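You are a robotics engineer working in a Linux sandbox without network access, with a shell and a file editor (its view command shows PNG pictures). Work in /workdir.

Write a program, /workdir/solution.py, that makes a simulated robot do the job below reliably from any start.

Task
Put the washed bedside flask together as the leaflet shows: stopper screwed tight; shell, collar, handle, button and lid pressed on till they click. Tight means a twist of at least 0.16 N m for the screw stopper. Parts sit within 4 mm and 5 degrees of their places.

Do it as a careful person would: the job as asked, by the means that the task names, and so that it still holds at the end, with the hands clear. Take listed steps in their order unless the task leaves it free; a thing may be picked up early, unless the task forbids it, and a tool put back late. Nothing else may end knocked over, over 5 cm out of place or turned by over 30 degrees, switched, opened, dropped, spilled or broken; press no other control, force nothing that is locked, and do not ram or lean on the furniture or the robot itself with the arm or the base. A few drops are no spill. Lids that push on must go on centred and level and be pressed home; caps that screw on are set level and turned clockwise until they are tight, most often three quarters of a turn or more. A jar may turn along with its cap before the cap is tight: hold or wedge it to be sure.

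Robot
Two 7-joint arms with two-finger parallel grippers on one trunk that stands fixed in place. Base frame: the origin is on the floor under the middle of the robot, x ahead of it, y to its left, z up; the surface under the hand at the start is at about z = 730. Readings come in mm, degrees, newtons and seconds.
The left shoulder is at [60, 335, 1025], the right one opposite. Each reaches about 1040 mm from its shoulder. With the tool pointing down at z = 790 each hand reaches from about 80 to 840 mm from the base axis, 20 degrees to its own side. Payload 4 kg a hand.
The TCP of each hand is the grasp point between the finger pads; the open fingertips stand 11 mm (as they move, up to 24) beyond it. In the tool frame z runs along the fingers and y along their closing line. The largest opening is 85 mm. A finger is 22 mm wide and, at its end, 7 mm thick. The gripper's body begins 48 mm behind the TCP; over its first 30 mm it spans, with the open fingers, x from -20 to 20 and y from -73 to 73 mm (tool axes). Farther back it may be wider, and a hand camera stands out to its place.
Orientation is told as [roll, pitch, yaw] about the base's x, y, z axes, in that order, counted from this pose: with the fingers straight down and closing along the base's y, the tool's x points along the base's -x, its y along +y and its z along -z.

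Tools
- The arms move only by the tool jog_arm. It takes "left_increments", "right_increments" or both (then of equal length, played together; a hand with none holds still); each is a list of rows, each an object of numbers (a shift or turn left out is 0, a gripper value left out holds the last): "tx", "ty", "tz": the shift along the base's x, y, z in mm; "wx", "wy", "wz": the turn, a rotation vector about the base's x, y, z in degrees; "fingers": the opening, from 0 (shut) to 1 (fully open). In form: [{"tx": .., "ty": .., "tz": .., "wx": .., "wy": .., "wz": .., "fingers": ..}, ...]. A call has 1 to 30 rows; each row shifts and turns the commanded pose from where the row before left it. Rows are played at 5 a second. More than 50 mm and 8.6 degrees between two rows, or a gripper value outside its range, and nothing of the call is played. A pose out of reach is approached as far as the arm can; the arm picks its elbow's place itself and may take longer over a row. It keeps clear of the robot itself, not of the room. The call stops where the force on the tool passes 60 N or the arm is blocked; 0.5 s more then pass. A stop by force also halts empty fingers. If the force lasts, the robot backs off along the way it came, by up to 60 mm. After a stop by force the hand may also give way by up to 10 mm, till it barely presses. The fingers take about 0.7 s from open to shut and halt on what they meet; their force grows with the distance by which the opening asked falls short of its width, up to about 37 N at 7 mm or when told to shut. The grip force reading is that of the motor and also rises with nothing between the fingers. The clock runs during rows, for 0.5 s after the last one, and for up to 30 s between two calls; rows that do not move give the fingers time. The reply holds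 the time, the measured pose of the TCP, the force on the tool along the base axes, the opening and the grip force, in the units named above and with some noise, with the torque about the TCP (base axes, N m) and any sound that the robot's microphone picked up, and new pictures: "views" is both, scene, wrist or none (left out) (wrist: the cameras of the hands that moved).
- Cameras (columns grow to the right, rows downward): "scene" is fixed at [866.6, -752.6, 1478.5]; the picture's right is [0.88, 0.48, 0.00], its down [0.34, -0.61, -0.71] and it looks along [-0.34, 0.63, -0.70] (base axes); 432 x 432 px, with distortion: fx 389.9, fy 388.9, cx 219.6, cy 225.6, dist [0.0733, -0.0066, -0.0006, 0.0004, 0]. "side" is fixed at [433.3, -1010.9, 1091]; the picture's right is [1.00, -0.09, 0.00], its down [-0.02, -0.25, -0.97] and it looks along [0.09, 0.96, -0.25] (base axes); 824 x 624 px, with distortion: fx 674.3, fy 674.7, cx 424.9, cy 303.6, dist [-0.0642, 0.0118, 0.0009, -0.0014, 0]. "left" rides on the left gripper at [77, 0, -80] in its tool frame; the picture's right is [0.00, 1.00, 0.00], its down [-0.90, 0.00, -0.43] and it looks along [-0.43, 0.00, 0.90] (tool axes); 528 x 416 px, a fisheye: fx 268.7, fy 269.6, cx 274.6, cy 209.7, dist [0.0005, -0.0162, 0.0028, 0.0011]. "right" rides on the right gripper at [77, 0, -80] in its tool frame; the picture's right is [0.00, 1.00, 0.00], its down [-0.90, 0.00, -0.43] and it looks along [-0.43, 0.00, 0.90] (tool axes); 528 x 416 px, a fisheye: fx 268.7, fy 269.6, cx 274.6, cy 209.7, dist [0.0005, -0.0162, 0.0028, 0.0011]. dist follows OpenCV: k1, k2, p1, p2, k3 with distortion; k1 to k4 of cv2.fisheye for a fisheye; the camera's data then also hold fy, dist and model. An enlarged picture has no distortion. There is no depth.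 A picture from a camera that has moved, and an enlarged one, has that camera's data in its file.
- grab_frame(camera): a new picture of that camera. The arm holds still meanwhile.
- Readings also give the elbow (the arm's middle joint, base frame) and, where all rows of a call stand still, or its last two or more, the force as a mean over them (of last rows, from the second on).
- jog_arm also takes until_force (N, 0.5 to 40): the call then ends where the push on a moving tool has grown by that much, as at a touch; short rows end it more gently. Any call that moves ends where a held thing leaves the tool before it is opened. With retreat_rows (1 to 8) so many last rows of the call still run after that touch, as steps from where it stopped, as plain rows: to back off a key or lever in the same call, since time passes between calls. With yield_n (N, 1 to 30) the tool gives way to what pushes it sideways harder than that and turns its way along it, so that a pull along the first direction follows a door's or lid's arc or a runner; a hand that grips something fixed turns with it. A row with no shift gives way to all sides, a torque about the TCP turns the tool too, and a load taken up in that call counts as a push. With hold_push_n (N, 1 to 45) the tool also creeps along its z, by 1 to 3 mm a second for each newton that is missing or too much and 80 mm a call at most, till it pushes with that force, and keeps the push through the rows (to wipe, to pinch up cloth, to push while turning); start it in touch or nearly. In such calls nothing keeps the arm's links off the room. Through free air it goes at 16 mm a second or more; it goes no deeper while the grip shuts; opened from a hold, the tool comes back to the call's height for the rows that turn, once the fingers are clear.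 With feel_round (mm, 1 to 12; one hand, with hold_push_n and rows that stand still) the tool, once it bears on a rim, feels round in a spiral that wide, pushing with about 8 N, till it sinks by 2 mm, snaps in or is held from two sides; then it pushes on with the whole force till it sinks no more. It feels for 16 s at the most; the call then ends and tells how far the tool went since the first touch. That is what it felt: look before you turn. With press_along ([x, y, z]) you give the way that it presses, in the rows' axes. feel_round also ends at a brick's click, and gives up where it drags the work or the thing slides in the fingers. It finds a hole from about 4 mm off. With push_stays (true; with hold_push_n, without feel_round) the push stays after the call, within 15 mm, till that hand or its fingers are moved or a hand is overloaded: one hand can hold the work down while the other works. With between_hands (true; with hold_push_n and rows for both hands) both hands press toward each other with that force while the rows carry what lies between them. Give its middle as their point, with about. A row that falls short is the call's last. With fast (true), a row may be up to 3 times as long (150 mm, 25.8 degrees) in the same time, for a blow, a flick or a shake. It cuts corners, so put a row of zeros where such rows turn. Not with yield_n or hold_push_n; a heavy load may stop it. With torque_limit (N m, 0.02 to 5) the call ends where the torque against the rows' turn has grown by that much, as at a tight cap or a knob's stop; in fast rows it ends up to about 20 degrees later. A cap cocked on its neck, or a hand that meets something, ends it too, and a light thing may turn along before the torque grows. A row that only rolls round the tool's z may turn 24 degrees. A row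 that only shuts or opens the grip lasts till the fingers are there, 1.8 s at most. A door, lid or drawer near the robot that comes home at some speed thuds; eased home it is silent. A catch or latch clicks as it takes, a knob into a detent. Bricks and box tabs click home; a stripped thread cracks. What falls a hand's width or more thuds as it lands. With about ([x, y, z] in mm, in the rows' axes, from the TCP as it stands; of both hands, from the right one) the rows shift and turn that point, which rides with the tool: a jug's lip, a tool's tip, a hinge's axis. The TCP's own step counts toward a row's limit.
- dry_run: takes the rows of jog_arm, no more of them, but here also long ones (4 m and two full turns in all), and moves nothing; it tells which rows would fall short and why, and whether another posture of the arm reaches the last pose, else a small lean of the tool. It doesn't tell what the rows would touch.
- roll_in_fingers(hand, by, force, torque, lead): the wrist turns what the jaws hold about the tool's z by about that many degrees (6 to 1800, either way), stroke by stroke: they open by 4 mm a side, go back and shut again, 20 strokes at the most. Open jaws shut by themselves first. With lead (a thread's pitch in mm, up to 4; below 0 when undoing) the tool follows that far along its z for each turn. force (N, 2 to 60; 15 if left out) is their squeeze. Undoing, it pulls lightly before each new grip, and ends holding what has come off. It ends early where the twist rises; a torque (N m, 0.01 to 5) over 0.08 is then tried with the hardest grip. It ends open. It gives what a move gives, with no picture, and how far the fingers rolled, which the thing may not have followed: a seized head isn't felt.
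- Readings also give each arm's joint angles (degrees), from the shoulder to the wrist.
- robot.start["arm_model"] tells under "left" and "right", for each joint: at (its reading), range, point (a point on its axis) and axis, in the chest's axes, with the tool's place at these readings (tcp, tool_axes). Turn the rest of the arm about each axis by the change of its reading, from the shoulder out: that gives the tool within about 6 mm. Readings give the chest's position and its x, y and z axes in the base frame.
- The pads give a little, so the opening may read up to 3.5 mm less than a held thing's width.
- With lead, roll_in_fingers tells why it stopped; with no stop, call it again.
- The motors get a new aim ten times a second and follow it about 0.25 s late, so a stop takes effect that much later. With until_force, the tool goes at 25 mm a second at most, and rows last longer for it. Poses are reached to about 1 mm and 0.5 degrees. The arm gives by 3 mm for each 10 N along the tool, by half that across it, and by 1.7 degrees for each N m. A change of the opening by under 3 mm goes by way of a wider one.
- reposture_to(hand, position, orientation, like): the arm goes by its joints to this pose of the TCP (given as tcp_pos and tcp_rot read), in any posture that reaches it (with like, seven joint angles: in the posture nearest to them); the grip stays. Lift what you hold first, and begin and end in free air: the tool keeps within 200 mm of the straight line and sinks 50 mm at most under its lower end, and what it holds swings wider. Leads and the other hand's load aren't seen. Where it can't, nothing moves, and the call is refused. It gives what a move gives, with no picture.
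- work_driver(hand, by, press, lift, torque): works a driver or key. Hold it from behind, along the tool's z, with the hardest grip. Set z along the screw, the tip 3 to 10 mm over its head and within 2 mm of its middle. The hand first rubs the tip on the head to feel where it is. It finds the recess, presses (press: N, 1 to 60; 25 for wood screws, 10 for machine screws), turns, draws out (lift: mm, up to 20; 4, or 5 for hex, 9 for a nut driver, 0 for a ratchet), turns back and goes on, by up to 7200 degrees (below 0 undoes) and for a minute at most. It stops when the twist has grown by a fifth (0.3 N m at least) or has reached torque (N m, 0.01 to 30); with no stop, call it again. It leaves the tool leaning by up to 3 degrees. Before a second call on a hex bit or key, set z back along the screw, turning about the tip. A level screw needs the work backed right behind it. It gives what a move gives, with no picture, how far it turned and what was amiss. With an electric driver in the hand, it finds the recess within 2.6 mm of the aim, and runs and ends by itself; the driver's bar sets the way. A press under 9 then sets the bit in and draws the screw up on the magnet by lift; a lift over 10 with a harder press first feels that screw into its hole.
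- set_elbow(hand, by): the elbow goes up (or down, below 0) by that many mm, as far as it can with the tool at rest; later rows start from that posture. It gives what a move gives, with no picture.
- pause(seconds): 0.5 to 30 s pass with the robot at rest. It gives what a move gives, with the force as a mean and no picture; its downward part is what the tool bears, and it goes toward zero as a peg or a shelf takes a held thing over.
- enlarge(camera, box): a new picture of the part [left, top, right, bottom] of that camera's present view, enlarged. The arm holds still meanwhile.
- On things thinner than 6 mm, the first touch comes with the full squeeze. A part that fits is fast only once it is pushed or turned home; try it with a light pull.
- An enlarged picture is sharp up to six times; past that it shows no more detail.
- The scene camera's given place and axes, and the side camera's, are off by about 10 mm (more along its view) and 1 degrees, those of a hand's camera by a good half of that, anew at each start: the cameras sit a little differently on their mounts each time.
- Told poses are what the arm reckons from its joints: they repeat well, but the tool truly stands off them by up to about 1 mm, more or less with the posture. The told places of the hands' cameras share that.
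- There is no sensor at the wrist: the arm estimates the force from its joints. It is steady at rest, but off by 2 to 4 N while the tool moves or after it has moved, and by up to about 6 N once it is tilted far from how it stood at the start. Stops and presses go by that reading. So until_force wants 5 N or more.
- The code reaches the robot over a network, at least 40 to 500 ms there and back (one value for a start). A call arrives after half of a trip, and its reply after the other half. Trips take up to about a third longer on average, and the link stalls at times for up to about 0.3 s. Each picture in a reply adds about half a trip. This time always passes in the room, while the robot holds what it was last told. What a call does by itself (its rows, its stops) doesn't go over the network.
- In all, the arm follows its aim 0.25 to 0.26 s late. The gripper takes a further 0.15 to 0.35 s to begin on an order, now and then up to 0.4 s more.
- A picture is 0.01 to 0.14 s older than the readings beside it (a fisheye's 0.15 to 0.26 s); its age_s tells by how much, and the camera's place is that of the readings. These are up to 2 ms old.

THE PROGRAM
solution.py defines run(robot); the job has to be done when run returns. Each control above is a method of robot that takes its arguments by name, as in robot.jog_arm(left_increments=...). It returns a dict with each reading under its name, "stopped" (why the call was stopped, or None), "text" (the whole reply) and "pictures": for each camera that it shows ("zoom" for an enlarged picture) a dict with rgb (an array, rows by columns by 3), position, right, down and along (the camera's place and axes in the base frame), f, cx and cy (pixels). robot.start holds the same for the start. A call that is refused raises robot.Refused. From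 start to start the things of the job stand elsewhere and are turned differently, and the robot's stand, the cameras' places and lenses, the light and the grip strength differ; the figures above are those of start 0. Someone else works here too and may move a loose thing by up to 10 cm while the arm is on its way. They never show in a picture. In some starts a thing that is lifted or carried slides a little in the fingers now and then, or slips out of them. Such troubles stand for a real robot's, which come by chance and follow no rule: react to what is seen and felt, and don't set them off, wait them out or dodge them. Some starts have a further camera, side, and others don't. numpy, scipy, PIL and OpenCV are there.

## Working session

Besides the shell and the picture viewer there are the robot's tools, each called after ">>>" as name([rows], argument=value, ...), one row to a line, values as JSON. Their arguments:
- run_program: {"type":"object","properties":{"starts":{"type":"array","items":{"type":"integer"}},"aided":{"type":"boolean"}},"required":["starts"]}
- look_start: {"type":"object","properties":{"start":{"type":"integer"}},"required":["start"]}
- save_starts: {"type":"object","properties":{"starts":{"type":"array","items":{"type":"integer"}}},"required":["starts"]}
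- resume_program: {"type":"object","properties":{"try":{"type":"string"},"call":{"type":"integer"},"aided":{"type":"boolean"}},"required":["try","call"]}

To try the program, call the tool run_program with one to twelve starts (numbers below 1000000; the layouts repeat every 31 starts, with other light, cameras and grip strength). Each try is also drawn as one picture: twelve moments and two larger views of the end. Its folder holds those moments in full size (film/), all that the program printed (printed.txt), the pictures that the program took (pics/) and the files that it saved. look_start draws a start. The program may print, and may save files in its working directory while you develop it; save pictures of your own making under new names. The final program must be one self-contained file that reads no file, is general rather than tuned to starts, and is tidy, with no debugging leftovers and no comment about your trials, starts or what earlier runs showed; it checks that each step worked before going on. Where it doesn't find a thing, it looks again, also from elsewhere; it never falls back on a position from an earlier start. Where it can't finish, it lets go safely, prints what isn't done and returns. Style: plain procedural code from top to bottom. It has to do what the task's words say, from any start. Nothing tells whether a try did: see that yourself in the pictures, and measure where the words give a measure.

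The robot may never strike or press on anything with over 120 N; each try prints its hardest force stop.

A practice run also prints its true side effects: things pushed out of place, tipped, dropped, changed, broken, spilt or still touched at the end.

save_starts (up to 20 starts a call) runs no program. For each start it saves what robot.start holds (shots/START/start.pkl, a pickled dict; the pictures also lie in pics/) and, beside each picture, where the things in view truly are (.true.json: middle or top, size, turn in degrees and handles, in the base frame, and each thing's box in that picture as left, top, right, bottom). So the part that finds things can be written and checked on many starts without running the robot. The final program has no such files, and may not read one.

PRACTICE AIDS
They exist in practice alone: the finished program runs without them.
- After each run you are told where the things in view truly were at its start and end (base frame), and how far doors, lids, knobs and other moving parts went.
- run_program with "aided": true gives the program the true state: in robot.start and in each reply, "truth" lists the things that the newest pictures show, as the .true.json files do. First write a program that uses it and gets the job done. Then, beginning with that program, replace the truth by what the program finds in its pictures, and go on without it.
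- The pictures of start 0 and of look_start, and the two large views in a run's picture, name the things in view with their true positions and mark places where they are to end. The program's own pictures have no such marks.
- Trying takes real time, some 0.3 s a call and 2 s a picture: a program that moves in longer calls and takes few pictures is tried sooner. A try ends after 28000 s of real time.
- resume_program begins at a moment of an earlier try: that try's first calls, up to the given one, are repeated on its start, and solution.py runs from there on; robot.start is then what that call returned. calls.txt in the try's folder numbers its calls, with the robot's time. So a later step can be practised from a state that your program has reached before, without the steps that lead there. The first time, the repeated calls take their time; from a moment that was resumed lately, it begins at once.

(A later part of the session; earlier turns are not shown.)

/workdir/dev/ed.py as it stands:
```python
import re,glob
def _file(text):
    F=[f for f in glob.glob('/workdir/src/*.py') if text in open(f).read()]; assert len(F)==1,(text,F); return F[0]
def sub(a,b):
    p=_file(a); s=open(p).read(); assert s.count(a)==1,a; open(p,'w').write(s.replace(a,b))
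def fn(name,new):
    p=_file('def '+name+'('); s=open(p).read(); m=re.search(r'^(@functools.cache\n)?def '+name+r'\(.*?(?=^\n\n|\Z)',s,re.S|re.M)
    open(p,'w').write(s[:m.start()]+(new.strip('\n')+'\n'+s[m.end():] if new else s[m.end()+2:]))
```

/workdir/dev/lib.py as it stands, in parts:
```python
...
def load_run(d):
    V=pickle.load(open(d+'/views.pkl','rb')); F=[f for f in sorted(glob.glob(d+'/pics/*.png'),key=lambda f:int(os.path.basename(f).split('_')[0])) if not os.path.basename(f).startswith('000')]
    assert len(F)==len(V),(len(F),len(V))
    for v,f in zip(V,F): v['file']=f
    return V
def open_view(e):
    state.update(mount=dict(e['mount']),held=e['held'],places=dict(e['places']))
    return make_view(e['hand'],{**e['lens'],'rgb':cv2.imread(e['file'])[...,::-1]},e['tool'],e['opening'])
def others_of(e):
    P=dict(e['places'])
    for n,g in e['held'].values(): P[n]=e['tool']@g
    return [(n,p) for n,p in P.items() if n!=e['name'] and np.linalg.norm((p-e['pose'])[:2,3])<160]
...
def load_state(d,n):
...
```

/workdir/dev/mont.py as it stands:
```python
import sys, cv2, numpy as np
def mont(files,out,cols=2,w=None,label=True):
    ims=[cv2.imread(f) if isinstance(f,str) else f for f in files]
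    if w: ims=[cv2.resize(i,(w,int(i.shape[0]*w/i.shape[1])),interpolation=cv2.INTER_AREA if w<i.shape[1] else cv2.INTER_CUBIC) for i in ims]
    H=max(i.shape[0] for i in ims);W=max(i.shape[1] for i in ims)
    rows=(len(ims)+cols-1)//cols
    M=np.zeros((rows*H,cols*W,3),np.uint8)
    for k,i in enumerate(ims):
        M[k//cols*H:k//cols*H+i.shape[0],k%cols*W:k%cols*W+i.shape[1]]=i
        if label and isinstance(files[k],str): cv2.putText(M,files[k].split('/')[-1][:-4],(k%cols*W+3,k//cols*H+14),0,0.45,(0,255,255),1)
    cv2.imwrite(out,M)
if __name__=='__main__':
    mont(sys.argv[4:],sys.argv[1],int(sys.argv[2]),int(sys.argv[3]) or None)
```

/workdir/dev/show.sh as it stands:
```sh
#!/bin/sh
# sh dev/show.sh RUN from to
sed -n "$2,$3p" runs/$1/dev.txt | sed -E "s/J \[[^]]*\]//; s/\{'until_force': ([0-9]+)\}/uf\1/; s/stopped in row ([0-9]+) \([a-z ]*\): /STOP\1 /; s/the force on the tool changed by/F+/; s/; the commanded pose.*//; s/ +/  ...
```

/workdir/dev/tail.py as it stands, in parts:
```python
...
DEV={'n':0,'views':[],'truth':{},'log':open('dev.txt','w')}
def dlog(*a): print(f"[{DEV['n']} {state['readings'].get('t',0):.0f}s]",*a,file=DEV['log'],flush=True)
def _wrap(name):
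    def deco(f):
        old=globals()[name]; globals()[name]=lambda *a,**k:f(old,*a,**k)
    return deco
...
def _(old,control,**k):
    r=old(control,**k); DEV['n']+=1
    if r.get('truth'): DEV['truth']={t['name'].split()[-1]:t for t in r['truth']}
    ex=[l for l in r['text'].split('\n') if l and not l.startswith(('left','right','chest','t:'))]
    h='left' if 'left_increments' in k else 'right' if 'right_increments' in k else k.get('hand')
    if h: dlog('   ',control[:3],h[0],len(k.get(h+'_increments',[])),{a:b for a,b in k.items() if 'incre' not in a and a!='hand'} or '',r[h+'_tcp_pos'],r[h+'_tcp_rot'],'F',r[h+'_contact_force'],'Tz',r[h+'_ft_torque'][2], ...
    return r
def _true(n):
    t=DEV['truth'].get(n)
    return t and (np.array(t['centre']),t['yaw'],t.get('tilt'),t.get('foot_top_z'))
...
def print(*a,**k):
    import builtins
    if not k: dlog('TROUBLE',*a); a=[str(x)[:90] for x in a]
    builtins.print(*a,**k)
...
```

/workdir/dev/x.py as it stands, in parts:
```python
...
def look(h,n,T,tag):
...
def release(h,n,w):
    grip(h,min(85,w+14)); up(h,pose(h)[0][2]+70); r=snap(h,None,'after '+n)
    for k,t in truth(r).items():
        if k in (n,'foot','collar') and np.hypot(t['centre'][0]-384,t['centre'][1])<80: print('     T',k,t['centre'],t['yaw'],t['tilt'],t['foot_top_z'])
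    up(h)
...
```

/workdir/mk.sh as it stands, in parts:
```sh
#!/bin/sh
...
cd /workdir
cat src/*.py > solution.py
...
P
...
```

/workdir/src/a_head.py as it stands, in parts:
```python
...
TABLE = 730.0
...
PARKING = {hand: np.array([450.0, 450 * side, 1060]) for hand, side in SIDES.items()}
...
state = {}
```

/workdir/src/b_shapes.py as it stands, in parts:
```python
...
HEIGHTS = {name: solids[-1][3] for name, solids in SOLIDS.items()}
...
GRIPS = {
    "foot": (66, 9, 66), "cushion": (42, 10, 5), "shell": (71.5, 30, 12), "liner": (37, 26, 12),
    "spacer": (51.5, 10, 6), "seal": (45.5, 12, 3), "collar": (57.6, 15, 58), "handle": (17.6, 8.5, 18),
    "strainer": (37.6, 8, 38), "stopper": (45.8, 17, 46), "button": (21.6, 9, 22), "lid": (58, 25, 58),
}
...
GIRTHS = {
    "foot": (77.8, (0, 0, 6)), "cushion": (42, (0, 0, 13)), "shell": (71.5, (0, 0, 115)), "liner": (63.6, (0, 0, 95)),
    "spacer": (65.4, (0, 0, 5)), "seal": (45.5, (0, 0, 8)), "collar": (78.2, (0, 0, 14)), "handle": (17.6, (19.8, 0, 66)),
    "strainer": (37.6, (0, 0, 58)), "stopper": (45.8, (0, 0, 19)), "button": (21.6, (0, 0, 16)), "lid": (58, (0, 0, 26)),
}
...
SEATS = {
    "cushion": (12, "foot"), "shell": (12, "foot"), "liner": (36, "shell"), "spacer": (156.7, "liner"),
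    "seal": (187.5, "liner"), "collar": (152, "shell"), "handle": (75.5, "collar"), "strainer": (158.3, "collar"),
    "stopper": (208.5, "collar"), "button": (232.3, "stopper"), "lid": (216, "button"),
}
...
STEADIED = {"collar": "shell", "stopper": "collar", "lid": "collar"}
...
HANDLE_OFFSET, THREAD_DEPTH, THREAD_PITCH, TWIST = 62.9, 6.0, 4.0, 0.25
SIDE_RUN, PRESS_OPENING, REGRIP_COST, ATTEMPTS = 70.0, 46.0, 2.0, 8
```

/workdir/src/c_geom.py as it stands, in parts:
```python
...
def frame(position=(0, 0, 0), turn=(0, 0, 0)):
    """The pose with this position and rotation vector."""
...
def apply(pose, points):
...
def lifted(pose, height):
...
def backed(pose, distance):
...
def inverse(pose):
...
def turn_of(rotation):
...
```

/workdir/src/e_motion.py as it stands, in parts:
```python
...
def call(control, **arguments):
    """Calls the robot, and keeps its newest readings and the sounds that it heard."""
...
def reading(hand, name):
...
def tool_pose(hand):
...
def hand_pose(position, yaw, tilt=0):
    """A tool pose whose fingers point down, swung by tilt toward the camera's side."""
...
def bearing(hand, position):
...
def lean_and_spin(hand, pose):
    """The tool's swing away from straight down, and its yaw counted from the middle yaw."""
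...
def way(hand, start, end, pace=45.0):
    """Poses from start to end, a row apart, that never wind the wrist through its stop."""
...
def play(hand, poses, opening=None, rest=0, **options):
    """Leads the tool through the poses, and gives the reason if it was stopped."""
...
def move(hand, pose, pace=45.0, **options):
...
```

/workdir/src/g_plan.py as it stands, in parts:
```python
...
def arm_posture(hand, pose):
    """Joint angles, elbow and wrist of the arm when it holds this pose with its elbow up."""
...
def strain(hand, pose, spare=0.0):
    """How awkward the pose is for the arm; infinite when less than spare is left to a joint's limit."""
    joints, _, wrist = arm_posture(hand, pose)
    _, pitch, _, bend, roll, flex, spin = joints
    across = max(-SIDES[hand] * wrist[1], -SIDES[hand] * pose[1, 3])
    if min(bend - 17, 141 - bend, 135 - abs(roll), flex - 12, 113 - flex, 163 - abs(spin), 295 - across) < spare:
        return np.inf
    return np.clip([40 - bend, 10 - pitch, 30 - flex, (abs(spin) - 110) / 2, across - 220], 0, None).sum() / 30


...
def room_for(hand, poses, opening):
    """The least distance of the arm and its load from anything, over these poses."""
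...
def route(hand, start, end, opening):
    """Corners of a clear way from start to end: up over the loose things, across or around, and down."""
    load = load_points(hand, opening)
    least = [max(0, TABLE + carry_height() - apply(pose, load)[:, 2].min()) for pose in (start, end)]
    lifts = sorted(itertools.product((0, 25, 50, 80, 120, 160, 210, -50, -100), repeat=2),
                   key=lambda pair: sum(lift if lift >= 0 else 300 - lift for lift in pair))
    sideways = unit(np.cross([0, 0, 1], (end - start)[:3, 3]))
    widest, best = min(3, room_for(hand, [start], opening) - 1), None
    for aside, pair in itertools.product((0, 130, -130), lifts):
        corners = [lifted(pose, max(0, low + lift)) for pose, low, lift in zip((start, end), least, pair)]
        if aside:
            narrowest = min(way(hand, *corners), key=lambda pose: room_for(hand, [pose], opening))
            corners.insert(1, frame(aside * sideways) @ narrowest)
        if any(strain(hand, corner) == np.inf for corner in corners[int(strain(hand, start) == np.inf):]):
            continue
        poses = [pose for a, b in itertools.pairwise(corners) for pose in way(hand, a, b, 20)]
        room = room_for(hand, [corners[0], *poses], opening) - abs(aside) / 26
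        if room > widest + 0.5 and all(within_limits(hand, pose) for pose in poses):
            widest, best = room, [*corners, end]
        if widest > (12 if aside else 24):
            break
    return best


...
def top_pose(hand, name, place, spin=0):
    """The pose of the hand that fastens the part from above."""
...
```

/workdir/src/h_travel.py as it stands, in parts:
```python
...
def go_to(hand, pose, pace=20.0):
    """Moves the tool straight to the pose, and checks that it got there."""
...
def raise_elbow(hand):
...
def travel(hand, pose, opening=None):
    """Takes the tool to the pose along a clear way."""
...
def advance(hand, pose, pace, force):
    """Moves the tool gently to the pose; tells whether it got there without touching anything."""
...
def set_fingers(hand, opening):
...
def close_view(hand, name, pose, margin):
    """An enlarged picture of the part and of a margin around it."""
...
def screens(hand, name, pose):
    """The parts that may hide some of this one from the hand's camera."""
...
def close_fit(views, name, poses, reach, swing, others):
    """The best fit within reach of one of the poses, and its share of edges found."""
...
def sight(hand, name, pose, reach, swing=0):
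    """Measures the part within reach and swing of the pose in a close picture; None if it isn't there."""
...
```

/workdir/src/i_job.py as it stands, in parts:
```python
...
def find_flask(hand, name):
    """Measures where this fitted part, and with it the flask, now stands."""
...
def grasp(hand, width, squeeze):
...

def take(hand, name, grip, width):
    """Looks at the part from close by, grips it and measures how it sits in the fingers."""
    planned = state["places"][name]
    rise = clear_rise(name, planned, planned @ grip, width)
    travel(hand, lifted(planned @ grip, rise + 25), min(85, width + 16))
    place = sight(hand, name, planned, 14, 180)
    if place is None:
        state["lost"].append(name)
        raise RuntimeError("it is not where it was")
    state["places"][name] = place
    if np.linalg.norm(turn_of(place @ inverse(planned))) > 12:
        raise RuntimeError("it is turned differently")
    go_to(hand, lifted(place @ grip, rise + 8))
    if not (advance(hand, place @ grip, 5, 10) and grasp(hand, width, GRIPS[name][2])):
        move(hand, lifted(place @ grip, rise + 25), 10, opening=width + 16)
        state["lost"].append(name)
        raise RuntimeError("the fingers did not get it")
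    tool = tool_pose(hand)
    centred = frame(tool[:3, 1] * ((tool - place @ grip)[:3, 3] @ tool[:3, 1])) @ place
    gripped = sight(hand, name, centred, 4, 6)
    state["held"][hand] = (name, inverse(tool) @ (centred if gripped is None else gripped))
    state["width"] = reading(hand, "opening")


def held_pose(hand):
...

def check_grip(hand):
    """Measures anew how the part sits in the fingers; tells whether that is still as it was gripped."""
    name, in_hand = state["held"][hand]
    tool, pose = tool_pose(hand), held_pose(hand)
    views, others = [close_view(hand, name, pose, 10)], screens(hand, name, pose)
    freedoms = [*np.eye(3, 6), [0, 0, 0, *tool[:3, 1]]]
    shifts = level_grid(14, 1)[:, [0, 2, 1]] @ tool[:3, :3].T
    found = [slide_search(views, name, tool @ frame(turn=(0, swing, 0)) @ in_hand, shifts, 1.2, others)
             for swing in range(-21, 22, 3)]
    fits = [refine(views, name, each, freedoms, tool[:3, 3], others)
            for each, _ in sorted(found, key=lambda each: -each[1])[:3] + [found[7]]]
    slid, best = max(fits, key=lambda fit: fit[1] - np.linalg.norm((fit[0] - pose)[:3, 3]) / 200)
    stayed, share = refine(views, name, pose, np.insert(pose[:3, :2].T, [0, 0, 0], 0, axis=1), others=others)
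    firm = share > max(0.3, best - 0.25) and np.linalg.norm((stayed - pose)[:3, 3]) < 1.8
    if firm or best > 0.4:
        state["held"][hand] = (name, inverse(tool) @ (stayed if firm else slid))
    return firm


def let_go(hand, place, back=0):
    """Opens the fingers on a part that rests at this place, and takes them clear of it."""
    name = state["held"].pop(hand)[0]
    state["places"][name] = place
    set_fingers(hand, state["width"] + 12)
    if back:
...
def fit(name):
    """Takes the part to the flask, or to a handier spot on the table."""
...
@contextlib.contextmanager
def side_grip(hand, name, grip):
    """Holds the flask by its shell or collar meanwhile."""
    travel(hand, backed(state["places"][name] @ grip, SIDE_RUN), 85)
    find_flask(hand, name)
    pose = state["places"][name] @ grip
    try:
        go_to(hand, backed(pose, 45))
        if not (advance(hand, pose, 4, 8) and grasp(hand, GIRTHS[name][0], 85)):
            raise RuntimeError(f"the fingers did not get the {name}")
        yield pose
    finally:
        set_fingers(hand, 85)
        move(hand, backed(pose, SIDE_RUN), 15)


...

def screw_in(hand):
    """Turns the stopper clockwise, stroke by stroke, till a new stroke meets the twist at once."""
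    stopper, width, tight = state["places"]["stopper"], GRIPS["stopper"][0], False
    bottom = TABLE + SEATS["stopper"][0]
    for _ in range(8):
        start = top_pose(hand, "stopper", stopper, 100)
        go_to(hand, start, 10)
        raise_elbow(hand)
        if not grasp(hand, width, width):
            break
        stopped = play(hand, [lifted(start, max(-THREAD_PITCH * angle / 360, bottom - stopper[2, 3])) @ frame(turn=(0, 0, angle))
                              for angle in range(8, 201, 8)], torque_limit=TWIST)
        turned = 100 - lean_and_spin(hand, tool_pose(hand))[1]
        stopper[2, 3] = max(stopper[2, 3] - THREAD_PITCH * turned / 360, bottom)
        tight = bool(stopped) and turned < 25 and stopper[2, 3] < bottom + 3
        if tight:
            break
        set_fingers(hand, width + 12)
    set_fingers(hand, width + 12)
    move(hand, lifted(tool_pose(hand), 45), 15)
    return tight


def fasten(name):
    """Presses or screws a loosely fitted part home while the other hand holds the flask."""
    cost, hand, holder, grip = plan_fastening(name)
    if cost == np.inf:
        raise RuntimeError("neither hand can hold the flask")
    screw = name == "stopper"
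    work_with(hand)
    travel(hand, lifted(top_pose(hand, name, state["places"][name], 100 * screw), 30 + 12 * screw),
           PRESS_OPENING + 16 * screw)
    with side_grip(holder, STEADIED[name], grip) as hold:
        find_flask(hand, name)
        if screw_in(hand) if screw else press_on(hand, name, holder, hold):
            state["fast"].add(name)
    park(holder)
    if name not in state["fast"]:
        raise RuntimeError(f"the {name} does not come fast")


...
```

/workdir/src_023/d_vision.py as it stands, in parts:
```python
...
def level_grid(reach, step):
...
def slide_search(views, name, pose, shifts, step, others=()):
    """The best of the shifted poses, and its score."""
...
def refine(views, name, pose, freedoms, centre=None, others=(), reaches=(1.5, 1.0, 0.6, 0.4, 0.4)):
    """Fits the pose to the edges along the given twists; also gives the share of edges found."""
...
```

```bash
cd /workdir && export OPENBLAS_NUM_THREADS=1
cat > dev/q33.py <<'E'
exec(open('/workdir/dev/lib.py').read())
np.set_printoptions(precision=0)
for d,n,h in (('025_start9',272,'right'),('025_start20',304,'right'),('025_start1',328,'right')):
    load_state(d,n); a=tool_pose(h); spin=np.clip(lean_and_spin(h,a)[1],-130,130); b=hand_pose(PARKING[h],bearing(h,PARKING[h])+180+spin)
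    print(d,a[:3,3],lean_and_spin(h,a),strain(h,a),room_for(h,[a],85))
    for w in way(h,a,b,20)[::2]: print('  ',w[:3,3],arm_posture(h,w)[0],arm_posture(h,w)[2],round(room_for(h,[w],85)))
E
python dev/q33.py
cat > dev/q34.py <<'E'
exec(open('/workdir/dev/lib.py').read())
np.set_printoptions(precision=1)
def free(e,pose):
    v=open_view(e); t=e['tool']; o=[x for x in others_of(e)]
    p,s=refine([v],e['name'],pose,[*np.eye(3,6),[0,0,0,*t[:3,1]]],t[:3,3],o); return inverse(t)@p,s
for d in sys.argv[1:]:
    V=load_run(d); out=[]
    for i,e in enumerate(V):
        by=e.get('by',[])
        if by[-2:]==['take','sight'] or by[-3:-1]==['take','sight']: last=e
        if 'check_grip' in by:
            g=e['held'][e['hand']][1]
            b,s0=free(last,last['tool']@g); f,s1=free(e,e['tool']@b)
            m=lambda p:apply(p,[0,0,HEIGHTS[e['name']]])
            out.append(f"{e['name'][:3]} {np.linalg.norm(m(b)-m(g)):.1f}>{np.linalg.norm(m(f)-m(b)):.1f}/{turn_of(f@inverse(b))[1]:.1f}")
    print(d,*out,sep=' | ')
E
python dev/q34.py runs/025_start*
```

```text
025_start9 [ 488. -158.  899.] (array([79., 38.,  0.]), np.float64(-54.01525418778047)) 0.0 -24.759000778198242
   [ 486. -176.  908.] [-12.  66.   0.  78. -55. 105. -30.] [ 619. -453.  948.] -30
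   [ 481. -210.  927.] [-14.  57.   0.  80. -48. 101. -33.] [ 609. -476. 1021.] -38
   [ 477. -244.  946.] [-16.  50.   0.  81. -42.  98. -36.] [ 596. -491. 1092.] -33
   [ 472. -279.  965.] [-17.  42.   0.  82. -35.  95. -40.] [ 578. -498. 1157.] -24
   [ 468. -313.  984.] [-18.  36.   0.  83. -29.  93. -43.] [ 557. -497. 1217.] -7
   [ 463. -347. 1003.] [-18.  30.   0.  83. -22.  90. -46.] [ 533. -491. 1269.] 15
   [ 459. -381. 1022.] [-18.  24.   0.  84. -15.  87. -48.] [ 506. -480. 1312.] 44
   [ 454. -416. 1041.] [-17.  19.   0.  86.  -8.  83. -51.] [ 479. -466. 1346.] 61
   [ 450. -450. 1060.] [-16.  14.   0.  88.  -0.  78. -54.] [ 450. -450. 1370.] 56
runs/025_start1 | cus 0.5>0.2/0.1 | she 0.5>0.5/0.0 | she 0.4>0.4/-0.1 | she 0.9>0.2/0.1 | she 0.2>1.3/-0.3 | she 0.3>0.4/0.1 | lin 1.2>0.7/-0.0 | spa 1.7>0.2/-0.3 | spa 0.2>0.5/-0.3 | spa 1.6>0.8/-0.2 | sea 2.0>0.4/-0.1 | sea 0.4>0.2/-0.2 | sea 2.3>0.3/-0.2 | col 0.9>0.6/-0.4 | han 0.4>1.9/0.8 | str 1.4>0.8/-6.0 | sto 0.9>0.1/-0.1
runs/025_start20 | cus 1.2>0.7/0.0 | she 0.2>0.4/0.0 | lin 0.5>0.3/0.0 | spa 0.9>0.4/0.1 | sea 1.6>0.6/-0.1 | sea 0.6>0.3/-0.2 | sea 1.4>0.2/-0.2 | col 0.8>0.6/0.1 | col 0.6>0.3/-0.1 | col 0.9>0.7/0.2 | col 0.7>0.6/0.0 | col 0.8>0.7/0.2 | col 0.7>0.4/-0.1 | col 0.7>0.6/0.3 | han 0.2>0.8/-0.2 | han 1.0>0.5/-0.2 | str 1.0>0.5/0.3 | sto 0.7>0.3/-0.0
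runs/025_start5 | foo 0.1>0.4/-0.1 | cus 1.2>1.3/-1.5 | she 0.2>0.3/-0.0 | lin 1.4>0.6/-0.2 | spa 0.8>0.4/0.1 | sea 1.2>0.4/-0.2 | col 0.1>0.7/0.5 | han 0.5>0.4/0.4 | str 0.5>0.6/-0.1 | sto 0.1>0.8/-0.0 | but 1.1>1.2/-0.7 | lid 0.4>0.7/-0.1
runs/025_start9 | cus 0.7>0.2/-1.3 | she 1.0>0.4/-0.2 | lin 2.0>0.3/-0.0 | lin 0.3>0.1/-0.0 | lin 1.9>0.4/-0.0 | spa 2.0>0.3/-0.3 | spa 0.3>0.3/-0.2 | spa 1.9>0.6/-0.3 | sea 2.5>0.4/-0.1 | col 0.1>0.7/-0.2 | han 0.2>0.4/0.4 | str 1.0>0.3/0.2 | sto 1.9>0.3/-0.0 | sto 0.3>0.3/0.0 | sto 1.4>0.5/-0.0Traceback (most recent call last):
  File "/workdir/dev/q33.py", line 4, in <module>
    load_state(d,n); a=tool_pose(h); spin=np.clip(lean_and_spin(h,a)[1],-130,130); b=hand_pose(PARKING[h],bearing(h,PARKING[h])+180+spin)
    ~~~~~~~~~~^^^^^
  File "<string>", line 50, in load_state
FileNotFoundError: [Errno 2] No such file or directory: 'runs/025_start20/state304.pkl'
```

```bash
cd /workdir && export OPENBLAS_NUM_THREADS=1 && cat > /tmp/e.py <<'E'
exec(open('/workdir/dev/ed.py').read())
sub("min(3, room_for(hand, [start], opening) - 1), None","min(3, 2 * room_for(hand, [start], opening) - 1), None")
sub("    return np.clip([40 - bend, 10 - pitch, 30 - flex, (abs(spin) - 110) / 2, across - 220], 0, None).sum() / 30",
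"""    excess = [40 - bend, bend - 120, 10 - pitch, abs(roll) - 110, 30 - flex, (abs(spin) - 110) / 2, across - 220]
    return np.clip(excess, 0, None).sum() / 30""")
sub('''    gripped = sight(hand, name, centred, 4, 6)
    state["held"][hand] = (name, inverse(tool) @ (centred if gripped is None else gripped))
    state["width"] = reading(hand, "opening")
''','''    views, others = [close_view(hand, name, centred, 10)], screens(hand, name, centred)
    gripped, share = close_fit(views, name, [centred], 4, 6, others)
    state["held"][hand] = (name, inverse(tool) @ (gripped if share > 0.33 else centred))
    state["as gripped"] = fit_in_fingers(views, name, held_pose(hand), others)[0]
    state["width"] = reading(hand, "opening")
''')
sub('''def take(''','''def fit_in_fingers(views, name, pose, others):
    """Fits a held part that is free to slide and swing; gives its pose in the tool's frame and the share."""
    tool = views[0]["tool"]
    pose, share = refine(views, name, pose, [*np.eye(3, 6), [0, 0, 0, *tool[:3, 1]]], tool[:3, 3], others)
    return inverse(tool) @ pose, share


def take(''')
fn('check_grip','''
def check_grip(hand):
    """Measures anew how the part sits in the fingers; tells whether that is still as it was gripped."""
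    name, in_hand = state["held"][hand]
    tool, pose, first = tool_pose(hand), held_pose(hand), state["as gripped"]
    views, others = [close_view(hand, name, pose, 10)], screens(hand, name, pose)

    def slide(other):
        return np.linalg.norm((other - first) @ [0, 0, HEIGHTS[name], 1])

    shifts = level_grid(14, 1)[:, [0, 2, 1]] @ tool[:3, :3].T
    found = [slide_search(views, name, tool @ frame(turn=(0, swing, 0)) @ first, shifts, 1.2, others)
             for swing in range(-21, 22, 3)]
    guesses = [tool @ first] + [each for each, _ in sorted(found, key=lambda each: -each[1])[:3]]
    now, share = max((fit_in_fingers(views, name, guess, others) for guess in guesses),
                     key=lambda fit: fit[1] - min(slide(fit[0]), 3) / 30)
    firm = slide(now) < 2 and np.linalg.norm(turn_of(now @ inverse(first))) < 3
    if firm:
        pose = refine(views, name, pose, np.pad(pose[:3, :2].T, [(0, 0), (0, 3)]), others=others)[0]
    elif share > 0.4:
        pose = tool @ now @ inverse(first) @ in_hand
    state["held"][hand] = (name, inverse(tool) @ pose)
    return firm and share > 0.3
''')
fn('side_grip','''
def side_grip(holder, name, grip, look):
    """Holds the flask by its shell or collar meanwhile; look measures where the flask stands."""
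    travel(holder, backed(state["places"][name] @ grip, SIDE_RUN), 85)
    look()
    pose = state["places"][name] @ grip
    try:
        go_to(holder, backed(pose, 45))
        if not (advance(holder, pose, 4, 8) and grasp(holder, GIRTHS[name][0], 85)):
            raise RuntimeError(f"the fingers did not get the {name}")
        look()
        yield pose
    finally:
        set_fingers(holder, 85)
        move(holder, backed(pose, SIDE_RUN), 15)
''')
fn('screw_in','''
def twist_between(hand, holder):
    """The twist that the two hands put on each other, as a mean of some readings."""
    twists = []
    for _ in range(4):
        call("pause", seconds=0.5)
        twists.append((reading(hand, "ft_torque")[2] - reading(holder, "ft_torque")[2]) / 2)
    return np.mean(twists)


def turn_stopper(hand, angle, pace, **options):
    """Turns the gripped stopper clockwise along its thread; tells whether the twist stopped that."""
    stopper, spin = state["places"]["stopper"], lean_and_spin(hand, tool_pose(hand))[1]
    start, depth = top_pose(hand, "stopper", stopper, spin), stopper[2, 3] - TABLE - SEATS["stopper"][0]
    stopped = play(hand, [lifted(start, -min(THREAD_PITCH * turn / 360, depth)) @ frame(turn=(0, 0, turn))
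                          for turn in range(pace, angle + 1, pace)], **options)
    stopper[2, 3] -= min(THREAD_PITCH * (spin - lean_and_spin(hand, tool_pose(hand))[1]) / 360, depth)
    return bool(stopped)


def screw_in(hand, holder):
    """Turns the stopper stroke by stroke, till letting go of it takes enough twist off the hands."""
    width, twist = GRIPS["stopper"][0], 0
    for _ in range(8):
        go_to(hand, top_pose(hand, "stopper", state["places"]["stopper"], 100), 10)
        raise_elbow(hand)
        if grasp(hand, width, width) and turn_stopper(hand, 200, 8, torque_limit=TWIST):
            turn_stopper(hand, 30, 3)
            twist = twist_between(hand, holder)
        set_fingers(hand, width + 12)
        twist = twist and twist - twist_between(hand, holder)
        if twist > TWIST:
            break
        twist = 0
    move(hand, lifted(tool_pose(hand), 45), 15)
    return twist > TWIST
''')
sub('''    with side_grip(holder, STEADIED[name], grip) as hold:
        find_flask(hand, name)
        if screw_in(hand) if''','''    with side_grip(holder, STEADIED[name], grip, lambda: find_flask(hand, name)) as hold:
        if screw_in(hand, holder) if''')
s=open('/workdir/dev/tail.py').read()
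s=s.replace("    if h: dlog(","    if control=='pause': dlog('    pause Tz',r['left_ft_torque'][2],r['right_ft_torque'][2],'F',r['left_contact_force'],r['right_contact_force'],_true('stopper') and _true('collar') and (_true('collar')[1]-_true('stopper')[1]-DEV.get('rel0',0))%360+360,*ex)\n    if h: dlog(")
s=s.replace("    a=rel()\n","    a=rel(); DEV.setdefault('rel0',a or 0); a=a and DEV['rel0']\n")
s=s.replace("globals()[name]=lambda *a,**k:f(old,*a,**k)","globals()[name]=functools.wraps(old)(lambda *a,**k:f(old,*a,**k))")
open('/workdir/dev/tail.py','w').write(s)
E
python /tmp/e.py; grep -n "contextmanager" -A1 src/i_job.py; grep "=====" runs/025_start5/dev.txt | tail -5; grep -n "===== fasten stopper" -B4 runs/025_start5/dev.txt | cut -c1-100
```

```text
213:@contextlib.contextmanager
214-def side_grip(holder, name, grip, look):
[198 477s] ===== stopper
[214 508s] ===== fasten stopper
[244 595s] ===== button
[265 638s] ===== lid
[281 673s] ===== fasten lid
254-[211 505s]     jog r 4 {'until_force': 6} [525.3, 36.4, 984.6] [0.9, 0.5, -45.2] F [-1.2, -0.3, 
255-[212 507s]     jog r 3  [525.6, 36.6, 983.3] [1.0, 0.4, -45.2] F [-0.6, -0.2, 0.0] Tz 0.09 op 57
256-[213 508s]     jog r 5  [525.5, 36.1, 1025.2] [1.1, 0.4, -45.1] F [0.2, 0.7, -1.0] Tz 0.11 op 57
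257-[214 508s] SIGHT stopper ok 0.90 [527.2  39.1 944.5] moved [1.6 2.4 0. ] err [0.2 0.1 0.5] dyaw 
258:[214 508s] ===== fasten stopper
```

```bash
cd /workdir && sh mk.sh runs/025_start5 214; sed -n 212,215p runs/025_start5/calls.txt | cut -c1-100
```

```text
212 506.6 s jog_arm
213 508.5 s jog_arm
214 509.0 s enlarge
215 511.1 s jog_arm
```

>>> resume_program(try="025_start5", call=213, aided=true)

```text
start 5: the program ran to its end; ended at 668 s after 66 calls; force stops 0; side effects: none; picture: runs/026_start5/film.png
truly, at the start (base frame, mm): flask foot middle [615.0, 46.0, 741.0], turned 125.0 degrees; rubber cushion middle [809.0, -183.0, 742.0], turned 116.0 degrees; glass liner middle [823.0, -26.0, 811.0], turned 93.0 degrees; cork spacer middle [694.0, -20.0, 740.0], turned 134.0 degrees; neck seal middle [461.0, -52.0, 737.0], turned -130.0 degrees; tea strainer middle [716.0, -158.0, 764.0], turned 92.0 degrees; steel shell middle [586.0, 170.0, 805.0], turned 28.0 degrees; spout collar middle [732.0, 98.0, 762.0], turned 46.0 degrees; flask handle middle [591.0, -125.0, 788.0], turned -66.0 degrees; screw stopper middle [664.0, -232.0, 747.0], turned -12.0 degrees; pour button middle [652.0, -87.0, 741.0], turned -50.0 degrees; steel lid middle [805.0, -302.0, 753.0], turned 59.0 degrees; leaflet middle [893.0, 182.0, 863.0], turned -42.0 degrees
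truly, at the end (base frame, mm): flask foot middle [527.0, 39.0, 741.0], turned 111.0 degrees; rubber cushion middle [527.0, 39.0, 754.0], turned 117.0 degrees; glass liner middle [527.0, 40.0, 847.0], turned 107.0 degrees; cork spacer middle [527.0, 40.0, 897.0], turned 148.0 degrees; neck seal middle [527.0, 39.0, 925.0], turned -117.0 degrees; tea strainer middle [527.0, 39.0, 922.0], turned 121.0 degrees; steel shell middle [527.0, 39.0, 817.0], turned 14.0 degrees; spout collar middle [529.0, 36.0, 914.0], turned -60.0 degrees; flask handle middle [559.0, -16.0, 865.0], turned -60.0 degrees; screw stopper middle [527.0, 39.0, 955.0], turned -163.0 degrees; pour button middle [527.0, 39.0, 973.0], turned -35.0 degrees; steel lid middle [528.0, 39.0, 971.0], turned 103.0 degrees; door lever middle [679.0, 695.0, 1021.0], turned to -0.0 degrees (shut 0.0, open 40.0)
truly, parts that move: room light switch rocker turns from -7 (shut) to 7 (open) degrees: 7 at the start, 7 to 7 on the way, 7 at the end; door lever turns from 0 (shut) to 40 (open) degrees: -0 at the start, -0 to -0 on the way, -0 at the end
The flask is put together.
```

```bash
cd /workdir && sh dev/show.sh 026_start5 1 44 170; echo ...; tail -14 runs/026_start5/dev.txt | sed -E 's/ +/ /g' | cut -c1-170
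```

```text
[214 508s] ===== fasten stopper
[214 508s] FASTEN stopper 0.1 ('right', 'left')
[215 512s] jog r 4 [525.8, 36.9, 1025.9] [0.2, 0.1, -41.5] F [-0.7, 0.5, -1.4] Tz 0.08 op 62.4 0.0 
[216 516s] jog l 15 [512.5, 111.7, 899.2] [-5.5, -87.8, -74.5] F [-0.3, 0.2, 1.4] Tz -0.05 op 85.2 0.1 
[217 516s] SIGHT stopper ok 0.88 [527.1 39. 944.5] moved [1.4 2.3 0. ] err [ 0.1 -0. 0.5] dyaw 0.0 tilt 0 z [944.0, 978.0]
[218 518s] jog l 4 [517.7, 89.9, 897.8] [-6.0, -87.8, -74.1] F [0.8, -0.3, 0.2] Tz -0.25 op 85.2 0.2 
[219 522s] jog l 12 uf8 [525.9, 44.9, 896.6] [-5.3, -87.8, -74.8] F [-0.2, -1.2, -0.1] Tz -0.18 op 85.2 0.1 
[220 524s] jog l 3 [525.5, 45.2, 896.3] [-5.4, -88.2, -74.8] F [-1.6, -1.0, 0.1] Tz -0.05 op 78.8 41.9 
[221 524s] SIGHT stopper ok 0.88 [527.2 38.9 944.5] moved [ 0.1 -0.1 0. ] err [ 0.2 -0.1 0.5] dyaw 0.0 tilt 0 z [944.0, 978.0]
[222 527s] jog r 7 [527.2, 38.8, 983.2] [0.2, 0.1, -41.5] F [0.6, -0.3, 0.5] Tz 0.22 op 62.4 0.1 
[223 530s] jog r 3 [527.0, 39.2, 983.3] [0.0, -0.2, -41.2] F [0.1, -0.8, 0.0] Tz 0.24 op 45.6 41.4 
[224 536s] jog r 25 {'torque_limit': 0.25} [527.0, 38.9, 981.0] [-0.2, -0.2, 118.8] F [-0.3, 1.0, 0.6] Tz 0.06 op 45.6 40.9 
[225 538s] jog r 3 [527.0, 38.9, 981.1] [-0.2, -0.2, 118.9] F [-0.6, 0.5, 0.2] Tz 0.07 op 58.4 0.1 
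[226 544s] jog r 27 [527.8, 39.6, 981.3] [0.2, -0.1, -41.2] F [0.2, 0.3, -0.3] Tz 0.09 op 58.4 0.0 
[227 546s] jog r 3 [527.5, 39.3, 981.5] [0.2, -0.1, -41.2] F [-0.3, 0.3, 2.0] Tz 0.13 op 45.6 41.2 
[228 552s] jog r 25 {'torque_limit': 0.25} [527.0, 39.4, 979.6] [0.0, 0.2, 118.4] F [-0.4, -0.1, 3.9] Tz 0.19 op 45.6 41.9 
[229 554s] jog r 3 [527.8, 38.6, 978.8] [0.1, 0.2, 118.6] F [-0.7, 0.2, 0.8] Tz 0.18 op 58.4 0.0 
[230 561s] jog r 28 [527.6, 38.5, 978.8] [0.0, 0.0, -41.4] F [-0.3, 0.1, 0.0] Tz 0.08 op 58.4 0.1 
[231 563s] jog r 3 [527.7, 38.6, 979.0] [0.1, 0.0, -41.4] F [-0.3, 0.2, 0.0] Tz 0.05 op 45.6 41.0 
[232 568s] jog r 25 {'torque_limit': 0.25} [526.6, 39.1, 977.7] [0.0, 0.1, -166.1] F [-0.3, 0.4, 0.8] Tz 0.15 op 45.6 41.7 STOP17 the torque grew by the amount asked
[233 572s] jog r 10 [527.0, 38.9, 977.2] [-0.2, 0.2, 165.0] F [0.7, 1.0, 0.1] Tz 0.5 op 45.6 40.3 
[234 573s] pause Tz -0.53 0.64 F [-1.8, -1.8, 0.6] [0.0, 0.5, 0.2] 463.0
[235 574s] pause Tz -0.64 0.73 F [-2.2, -1.7, 1.6] [1.1, 1.3, 0.1] 463.0
[236 576s] pause Tz -0.29 0.43 F [-2.1, -2.3, 0.7] [1.0, 0.9, 0.1] 463.0
[237 577s] pause Tz -0.35 0.57 F [-2.6, -1.9, 0.9] [1.5, 1.2, -0.5] 463.0
[238 579s] jog r 3 [527.0, 38.7, 977.8] [-0.2, 0.2, 164.5] F [-0.3, 0.3, -1.1] Tz 0.09 op 58.4 0.1 
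[239 581s] pause Tz 0.12 0.1 F [-0.7, -1.6, 1.0] [-0.3, 0.5, -1.2] 463.0
[240 582s] pause Tz 0.09 0.1 F [-0.6, -1.4, 0.9] [-0.5, 0.1, -1.2] 463.0
[241 584s] pause Tz 0.1 0.12 F [-0.8, -1.4, 1.0] [-0.4, 0.1, -1.1] 463.0
[242 585s] pause Tz 0.08 0.12 F [-0.6, -1.5, 1.0] [-0.5, 0.3, -1.2] 463.0
[243 587s] jog r 4 [526.8, 38.7, 1022.4] [-0.2, 0.2, 164.0] F [0.3, -0.1, -0.7] Tz 0.17 op 58.4 0.1 
[244 589s] jog l 3 [525.8, 45.2, 896.1] [-4.7, -88.2, -75.8] F [-0.8, -1.6, 1.0] Tz 0.07 op 85.2 0.0 
[245 591s] jog l 5 [513.8, 114.4, 898.9] [-1.9, -88.1, -78.5] F [-0.1, -0.6, 0.0] Tz -0.15 op 85.2 0.1 
[246 595s] jog l 15 [449.7, 449.9, 1060.7] [-0.1, -0.1, -75.8] F [0.8, 1.2, -0.2] Tz 0.09 op 85.2 0.2 
[246 595s] ===== button
[246 595s] PLAN button 0.0 right tilt 0.0 goal [527.2 38.9 962.3] 15.0
[247 600s] jog r 16 [651.2, -88.2, 801.4] [-0.1, -0.1, 149.9] F [-0.6, -0.6, -0.9] Tz 0.17 op 37.2 0.2 
[248 600s] SIGHT button ok 0.81 [651.5 -86.4 730. ] moved [-0.2 1.1 0. ] err [-0.5 0.6 0. ] dyaw 0.0 tilt 0 z [730.0, 752.0]
[249 602s] jog r 3 [651.7, -86.1, 784.2] [-0.1, -0.1, 149.9] F [-0.8, -0.8, -0.2] Tz 0.23 op 37.2 0.1 
[250 604s] jog r 4 uf10 [650.9, -86.2, 766.9] [-0.1, -0.1, 149.9] F [-0.2, -0.3, 0.1] Tz 0.27 op 37.2 0.1 
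[251 606s] jog r 3 [651.2, -86.6, 767.7] [-0.1, 0.0, 149.9] F [-0.4, -0.2, 0.0] Tz 0.28 op 22.0 41.8 
[253 612s] jog r 18 [502.9, 45.2, 1036.6] [0.3, 0.0, 165.0] F [-0.3, 0.0, -0.7] Tz 0.16 op 22.0 41.6 
[254 612s] GRIP button firm [0.82, 0.82, 0.82, 0.82, 0.83] d [-0.3 0.2 -0. ] -0.0 err [-0.3 -0.3 -0.1] dyaw 0.0 tilt 1 z [999.0, 1021.0]
[255 612s] SIGHT stopper ok 0.78 [527. 38.7 938.5] moved [-0.2 -0.2 0. ] err [ 0. -0.3 0.5] dyaw -0.0 tilt 0 z [938.0, 972.0]
...
[268 638s] jog r 7 {'until_force': 10} [803.9, -300.6, 773.7] [0.2, 20.2, 135.1] F [0.1, -0.6, 0.7] Tz 0.14 op 74.4 0.1 J [ 17 68 25 46 -8 55 -51]
[269 640s] jog r 3 [804.0, -300.9, 774.0] [0.0, 19.9, 135.1] F [0.3, -0.8, 0.1] Tz 0.14 op 57.2 41.8 J [ 17 68 24 46 -8 55 -51]
[271 646s] jog r 22 [490.4, 39.3, 1054.0] [-0.1, 20.0, 179.6] F [-0.3, 0.6, -0.5] Tz 0.08 op 57.2 41.8 J [ 59 26 17 76 7 65 -47]
[272 646s] GRIP lid firm [0.82, 0.56, 0.55, 0.82, 0.79] d [-0.2 -0.2 -0.1] 0.0 err [ 0.1 -0. 0.5] dyaw -0.0 tilt 0 z [1010.0, 1057.0]
[273 646s] SIGHT button ok 0.75 [527.4 38.8 962.3] moved [0.4 0.1 0. ] err [ 0.4 -0.2 0.3] dyaw 0.0 tilt 0 z [962.0, 984.0]
[274 650s] jog r 2 [526.2, 39.1, 1053.3] [0.0, 19.9, -179.8] F [-1.1, 0.5, 0.3] Tz 0.04 op 57.2 41.7 J [ 55 29 16 70 6 67 -43]
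[275 651s] jog r 3 [525.3, 38.7, 1034.4] [0.0, 19.9, -179.9] F [-0.2, -0.1, 0.0] Tz 0.23 op 57.2 41.6 J [ 55 30 16 73 6 63 -44]
[276 658s] jog r 28 {'until_force': 6} [525.8, 39.4, 993.0] [0.1, 19.9, -179.8] F [0.1, 0.3, 0.5] Tz 0.17 op 57.2 41.4 J [ 55 32 16 78 6 57 -45]
[277 659s] jog r 3 {'until_force': 6} [525.8, 39.5, 991.7] [0.0, 19.9, -179.9] F [0.2, 0.4, 1.7] Tz 0.1 op 57.2 41.5 J [ 55 32 16 78 6 57 -45]
[278 661s] jog r 3 [525.8, 39.5, 991.7] [0.0, 19.9, -179.9] F [0.2, 0.6, 0.8] Tz 0.11 op 69.2 0.1 J [ 55 32 16 78 6 57 -45] heard: snap
[279 664s] jog r 6 [525.4, 39.3, 1040.1] [0.0, 20.0, -179.9] F [-0.8, -1.2, -1.7] Tz 0.03 op 69.2 0.0 J [ 55 30 16 72 6 64 -44]
[280 668s] jog r 15 [449.7, -450.0, 1059.9] [-0.2, -0.1, 117.3] F [-0.6, 0.1, -0.3] Tz 0.11 op 69.2 0.1 J [ 12 15 40 89 -10 79 -35]
[280 668s] TROUBLE The flask is put together.
[280 668s] END
```

```bash
cd /workdir && sh dev/show.sh 026_start5 44 56 170; grep -h "snap" runs/025_start*/dev.txt | sed -E "s/J \[[^]]*\]//; s/stopped in row ([0-9]+) \([a-z ]*\): /STOP\1 /; s/; the commanded pose[^h]*(the)?[^h]*//; s/ +/ /g" | cut -c1-200; ls runs/026_start5 runs/026_start5/film | head -40
```

```text
[255 612s] SIGHT stopper ok 0.78 [527. 38.7 938.5] moved [-0.2 -0.2 0. ] err [ 0. -0.3 0.5] dyaw -0.0 tilt 0 z [938.0, 972.0]
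[256 615s] jog r 2 [527.6, 38.6, 1036.8] [-0.2, -0.1, 165.0] F [-0.6, -0.1, 0.3] Tz 0.05 op 22.0 42.0 
[257 617s] jog r 4 [526.8, 39.2, 1016.3] [-0.2, -0.1, 165.0] F [-0.2, 0.1, 0.2] Tz 0.0 op 22.0 42.1 
[258 620s] jog r 9 uf6 [527.2, 39.2, 1002.7] [-0.1, -0.2, 165.0] F [-1.2, 0.1, 0.5] Tz 0.12 op 22.0 41.7 
[259 621s] jog r 2 uf6 [527.4, 39.4, 1001.1] [-0.1, -0.1, 165.0] F [-1.3, -0.1, 1.1] Tz 0.13 op 22.0 42.3 
[260 622s] jog r 1 [527.4, 39.4, 1001.0] [-0.2, -0.1, 165.0] F [-0.9, 0.2, 2.2] Tz 0.12 op 22.0 41.7 
[261 623s] jog r 1 [527.3, 39.1, 1000.0] [-0.2, -0.1, 165.0] F [-1.1, 0.1, 2.9] Tz 0.11 op 22.0 42.0 heard: snap
[262 624s] jog r 1 [527.2, 39.1, 1000.0] [-0.2, -0.1, 165.0] F [-0.8, 0.2, 0.8] Tz 0.08 op 22.0 41.9 
[263 626s] jog r 3 [527.2, 39.1, 1000.0] [-0.2, -0.1, 165.0] F [-0.6, 0.3, 0.0] Tz 0.07 op 34.5 0.1 
[264 628s] jog r 5 [527.1, 39.3, 1033.5] [-0.2, -0.1, 165.0] F [-0.8, 0.5, -1.4] Tz 0.17 op 34.5 0.1 
[264 628s] ===== lid
[264 628s] PLAN lid 0.7 right tilt 20.0 goal [527. 38.7 946. ] 45.0
[265 633s] jog r 16 [804.0, -300.8, 824.3] [0.2, 20.2, 135.1] F [-0.4, -0.8, 0.2] Tz 0.32 op 74.4 0.0 
[143 308s] jog l 1 [564.3, 36.0, 878.3] [-0.2, -0.3, 59.9] F [-0.6, -2.1, 2.5] Tz 0.14 op 69.9 37.4 heard: snap
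[258 525s] jog l 1 [564.4, 46.7, 862.7] [-0.7, -74.7, -84.2] F [-2.2, 0.0, -12.3] Tz 0.49 op 71.6 36.8 heard: snap
[282 569s] jog l 1 [539.5, 83.0, 938.5] [-0.1, -0.1, 119.5] F [-3.0, 1.8, 3.7] Tz 0.11 op 17.9 37.2 heard: snap
[62 131s] jog l 1 [497.7, 271.7, 877.6] [0.1, -0.4, 89.7] F [0.1, 0.7, 2.8] Tz 0.1 op 71.2 35.0 heard: snap
[205 412s] jog r 1 [495.0, 265.9, 861.9] [0.3, -75.0, 84.6] F [1.7, 0.5, -8.2] Tz -0.11 op 70.0 34.3 heard: snap
[241 479s] jog l 1 [510.5, 324.8, 938.2] [0.2, 0.1, 75.9] F [2.2, 1.5, 4.1] Tz 0.1 op 18.0 34.6 heard: snap
[73 187s] jog l 1 [523.7, 34.6, 878.1] [0.0, -0.1, -150.2] F [-0.9, -0.1, 1.8] Tz 0.03 op 71.2 41.5 heard: snap
[159 397s] jog l 1 [524.8, 47.5, 862.4] [-1.6, -75.0, -93.5] F [-0.1, -0.3, -7.0] Tz -0.04 op 71.2 40.9 heard: snap
[179 436s] jog r 1 [553.2, -10.4, 938.5] [-0.3, 0.0, -59.7] F [-1.4, -1.1, 3.6] Tz 0.16 op 17.9 41.9 heard: snap
[262 632s] jog r 1 [528.0, 38.3, 999.9] [-0.8, 0.6, -90.2] F [-0.3, -0.3, 2.1] Tz 0.22 op 22.0 42.2 heard: snap
[302 711s] jog l 1 [523.8, 43.9, 906.2] [-0.4, -88.1, -50.1] F [0.1, 0.7, -15.7] Tz 0.17 op 77.6 41.1 heard: snap
[59 131s] jog l 1 [455.0, -88.7, 878.8] [-0.2, -0.1, -134.9] F [-1.9, 0.7, 3.5] Tz 0.1 op 70.8 38.2 heard: snap
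[172 351s] jog r 1 [454.2, -95.3, 861.8] [0.1, -75.0, 90.0] F [-1.0, -2.0, -6.8] Tz -0.02 op 70.8 37.6 heard: snap
[194 393s] jog r 1 [440.5, -35.3, 939.0] [0.1, -0.3, 105.6] F [-0.1, 0.5, 1.5] Tz 0.0 op 18.0 37.8 heard: snap
runs/026_start5:
calls.txt
dev.txt
film
film.png
pics
printed.txt
room.pkl
solution.py
state214.pkl
state246.pkl
state264.pkl
views.pkl

runs/026_start5/film:
00_0s.png
01_27s.png
02_53s.png
03_102s.png
04_132s.png
05_166s.png
06_222s.png
07_283s.png
08_350s.png
09_436s.png
10_544s.png
11_668s.png
```

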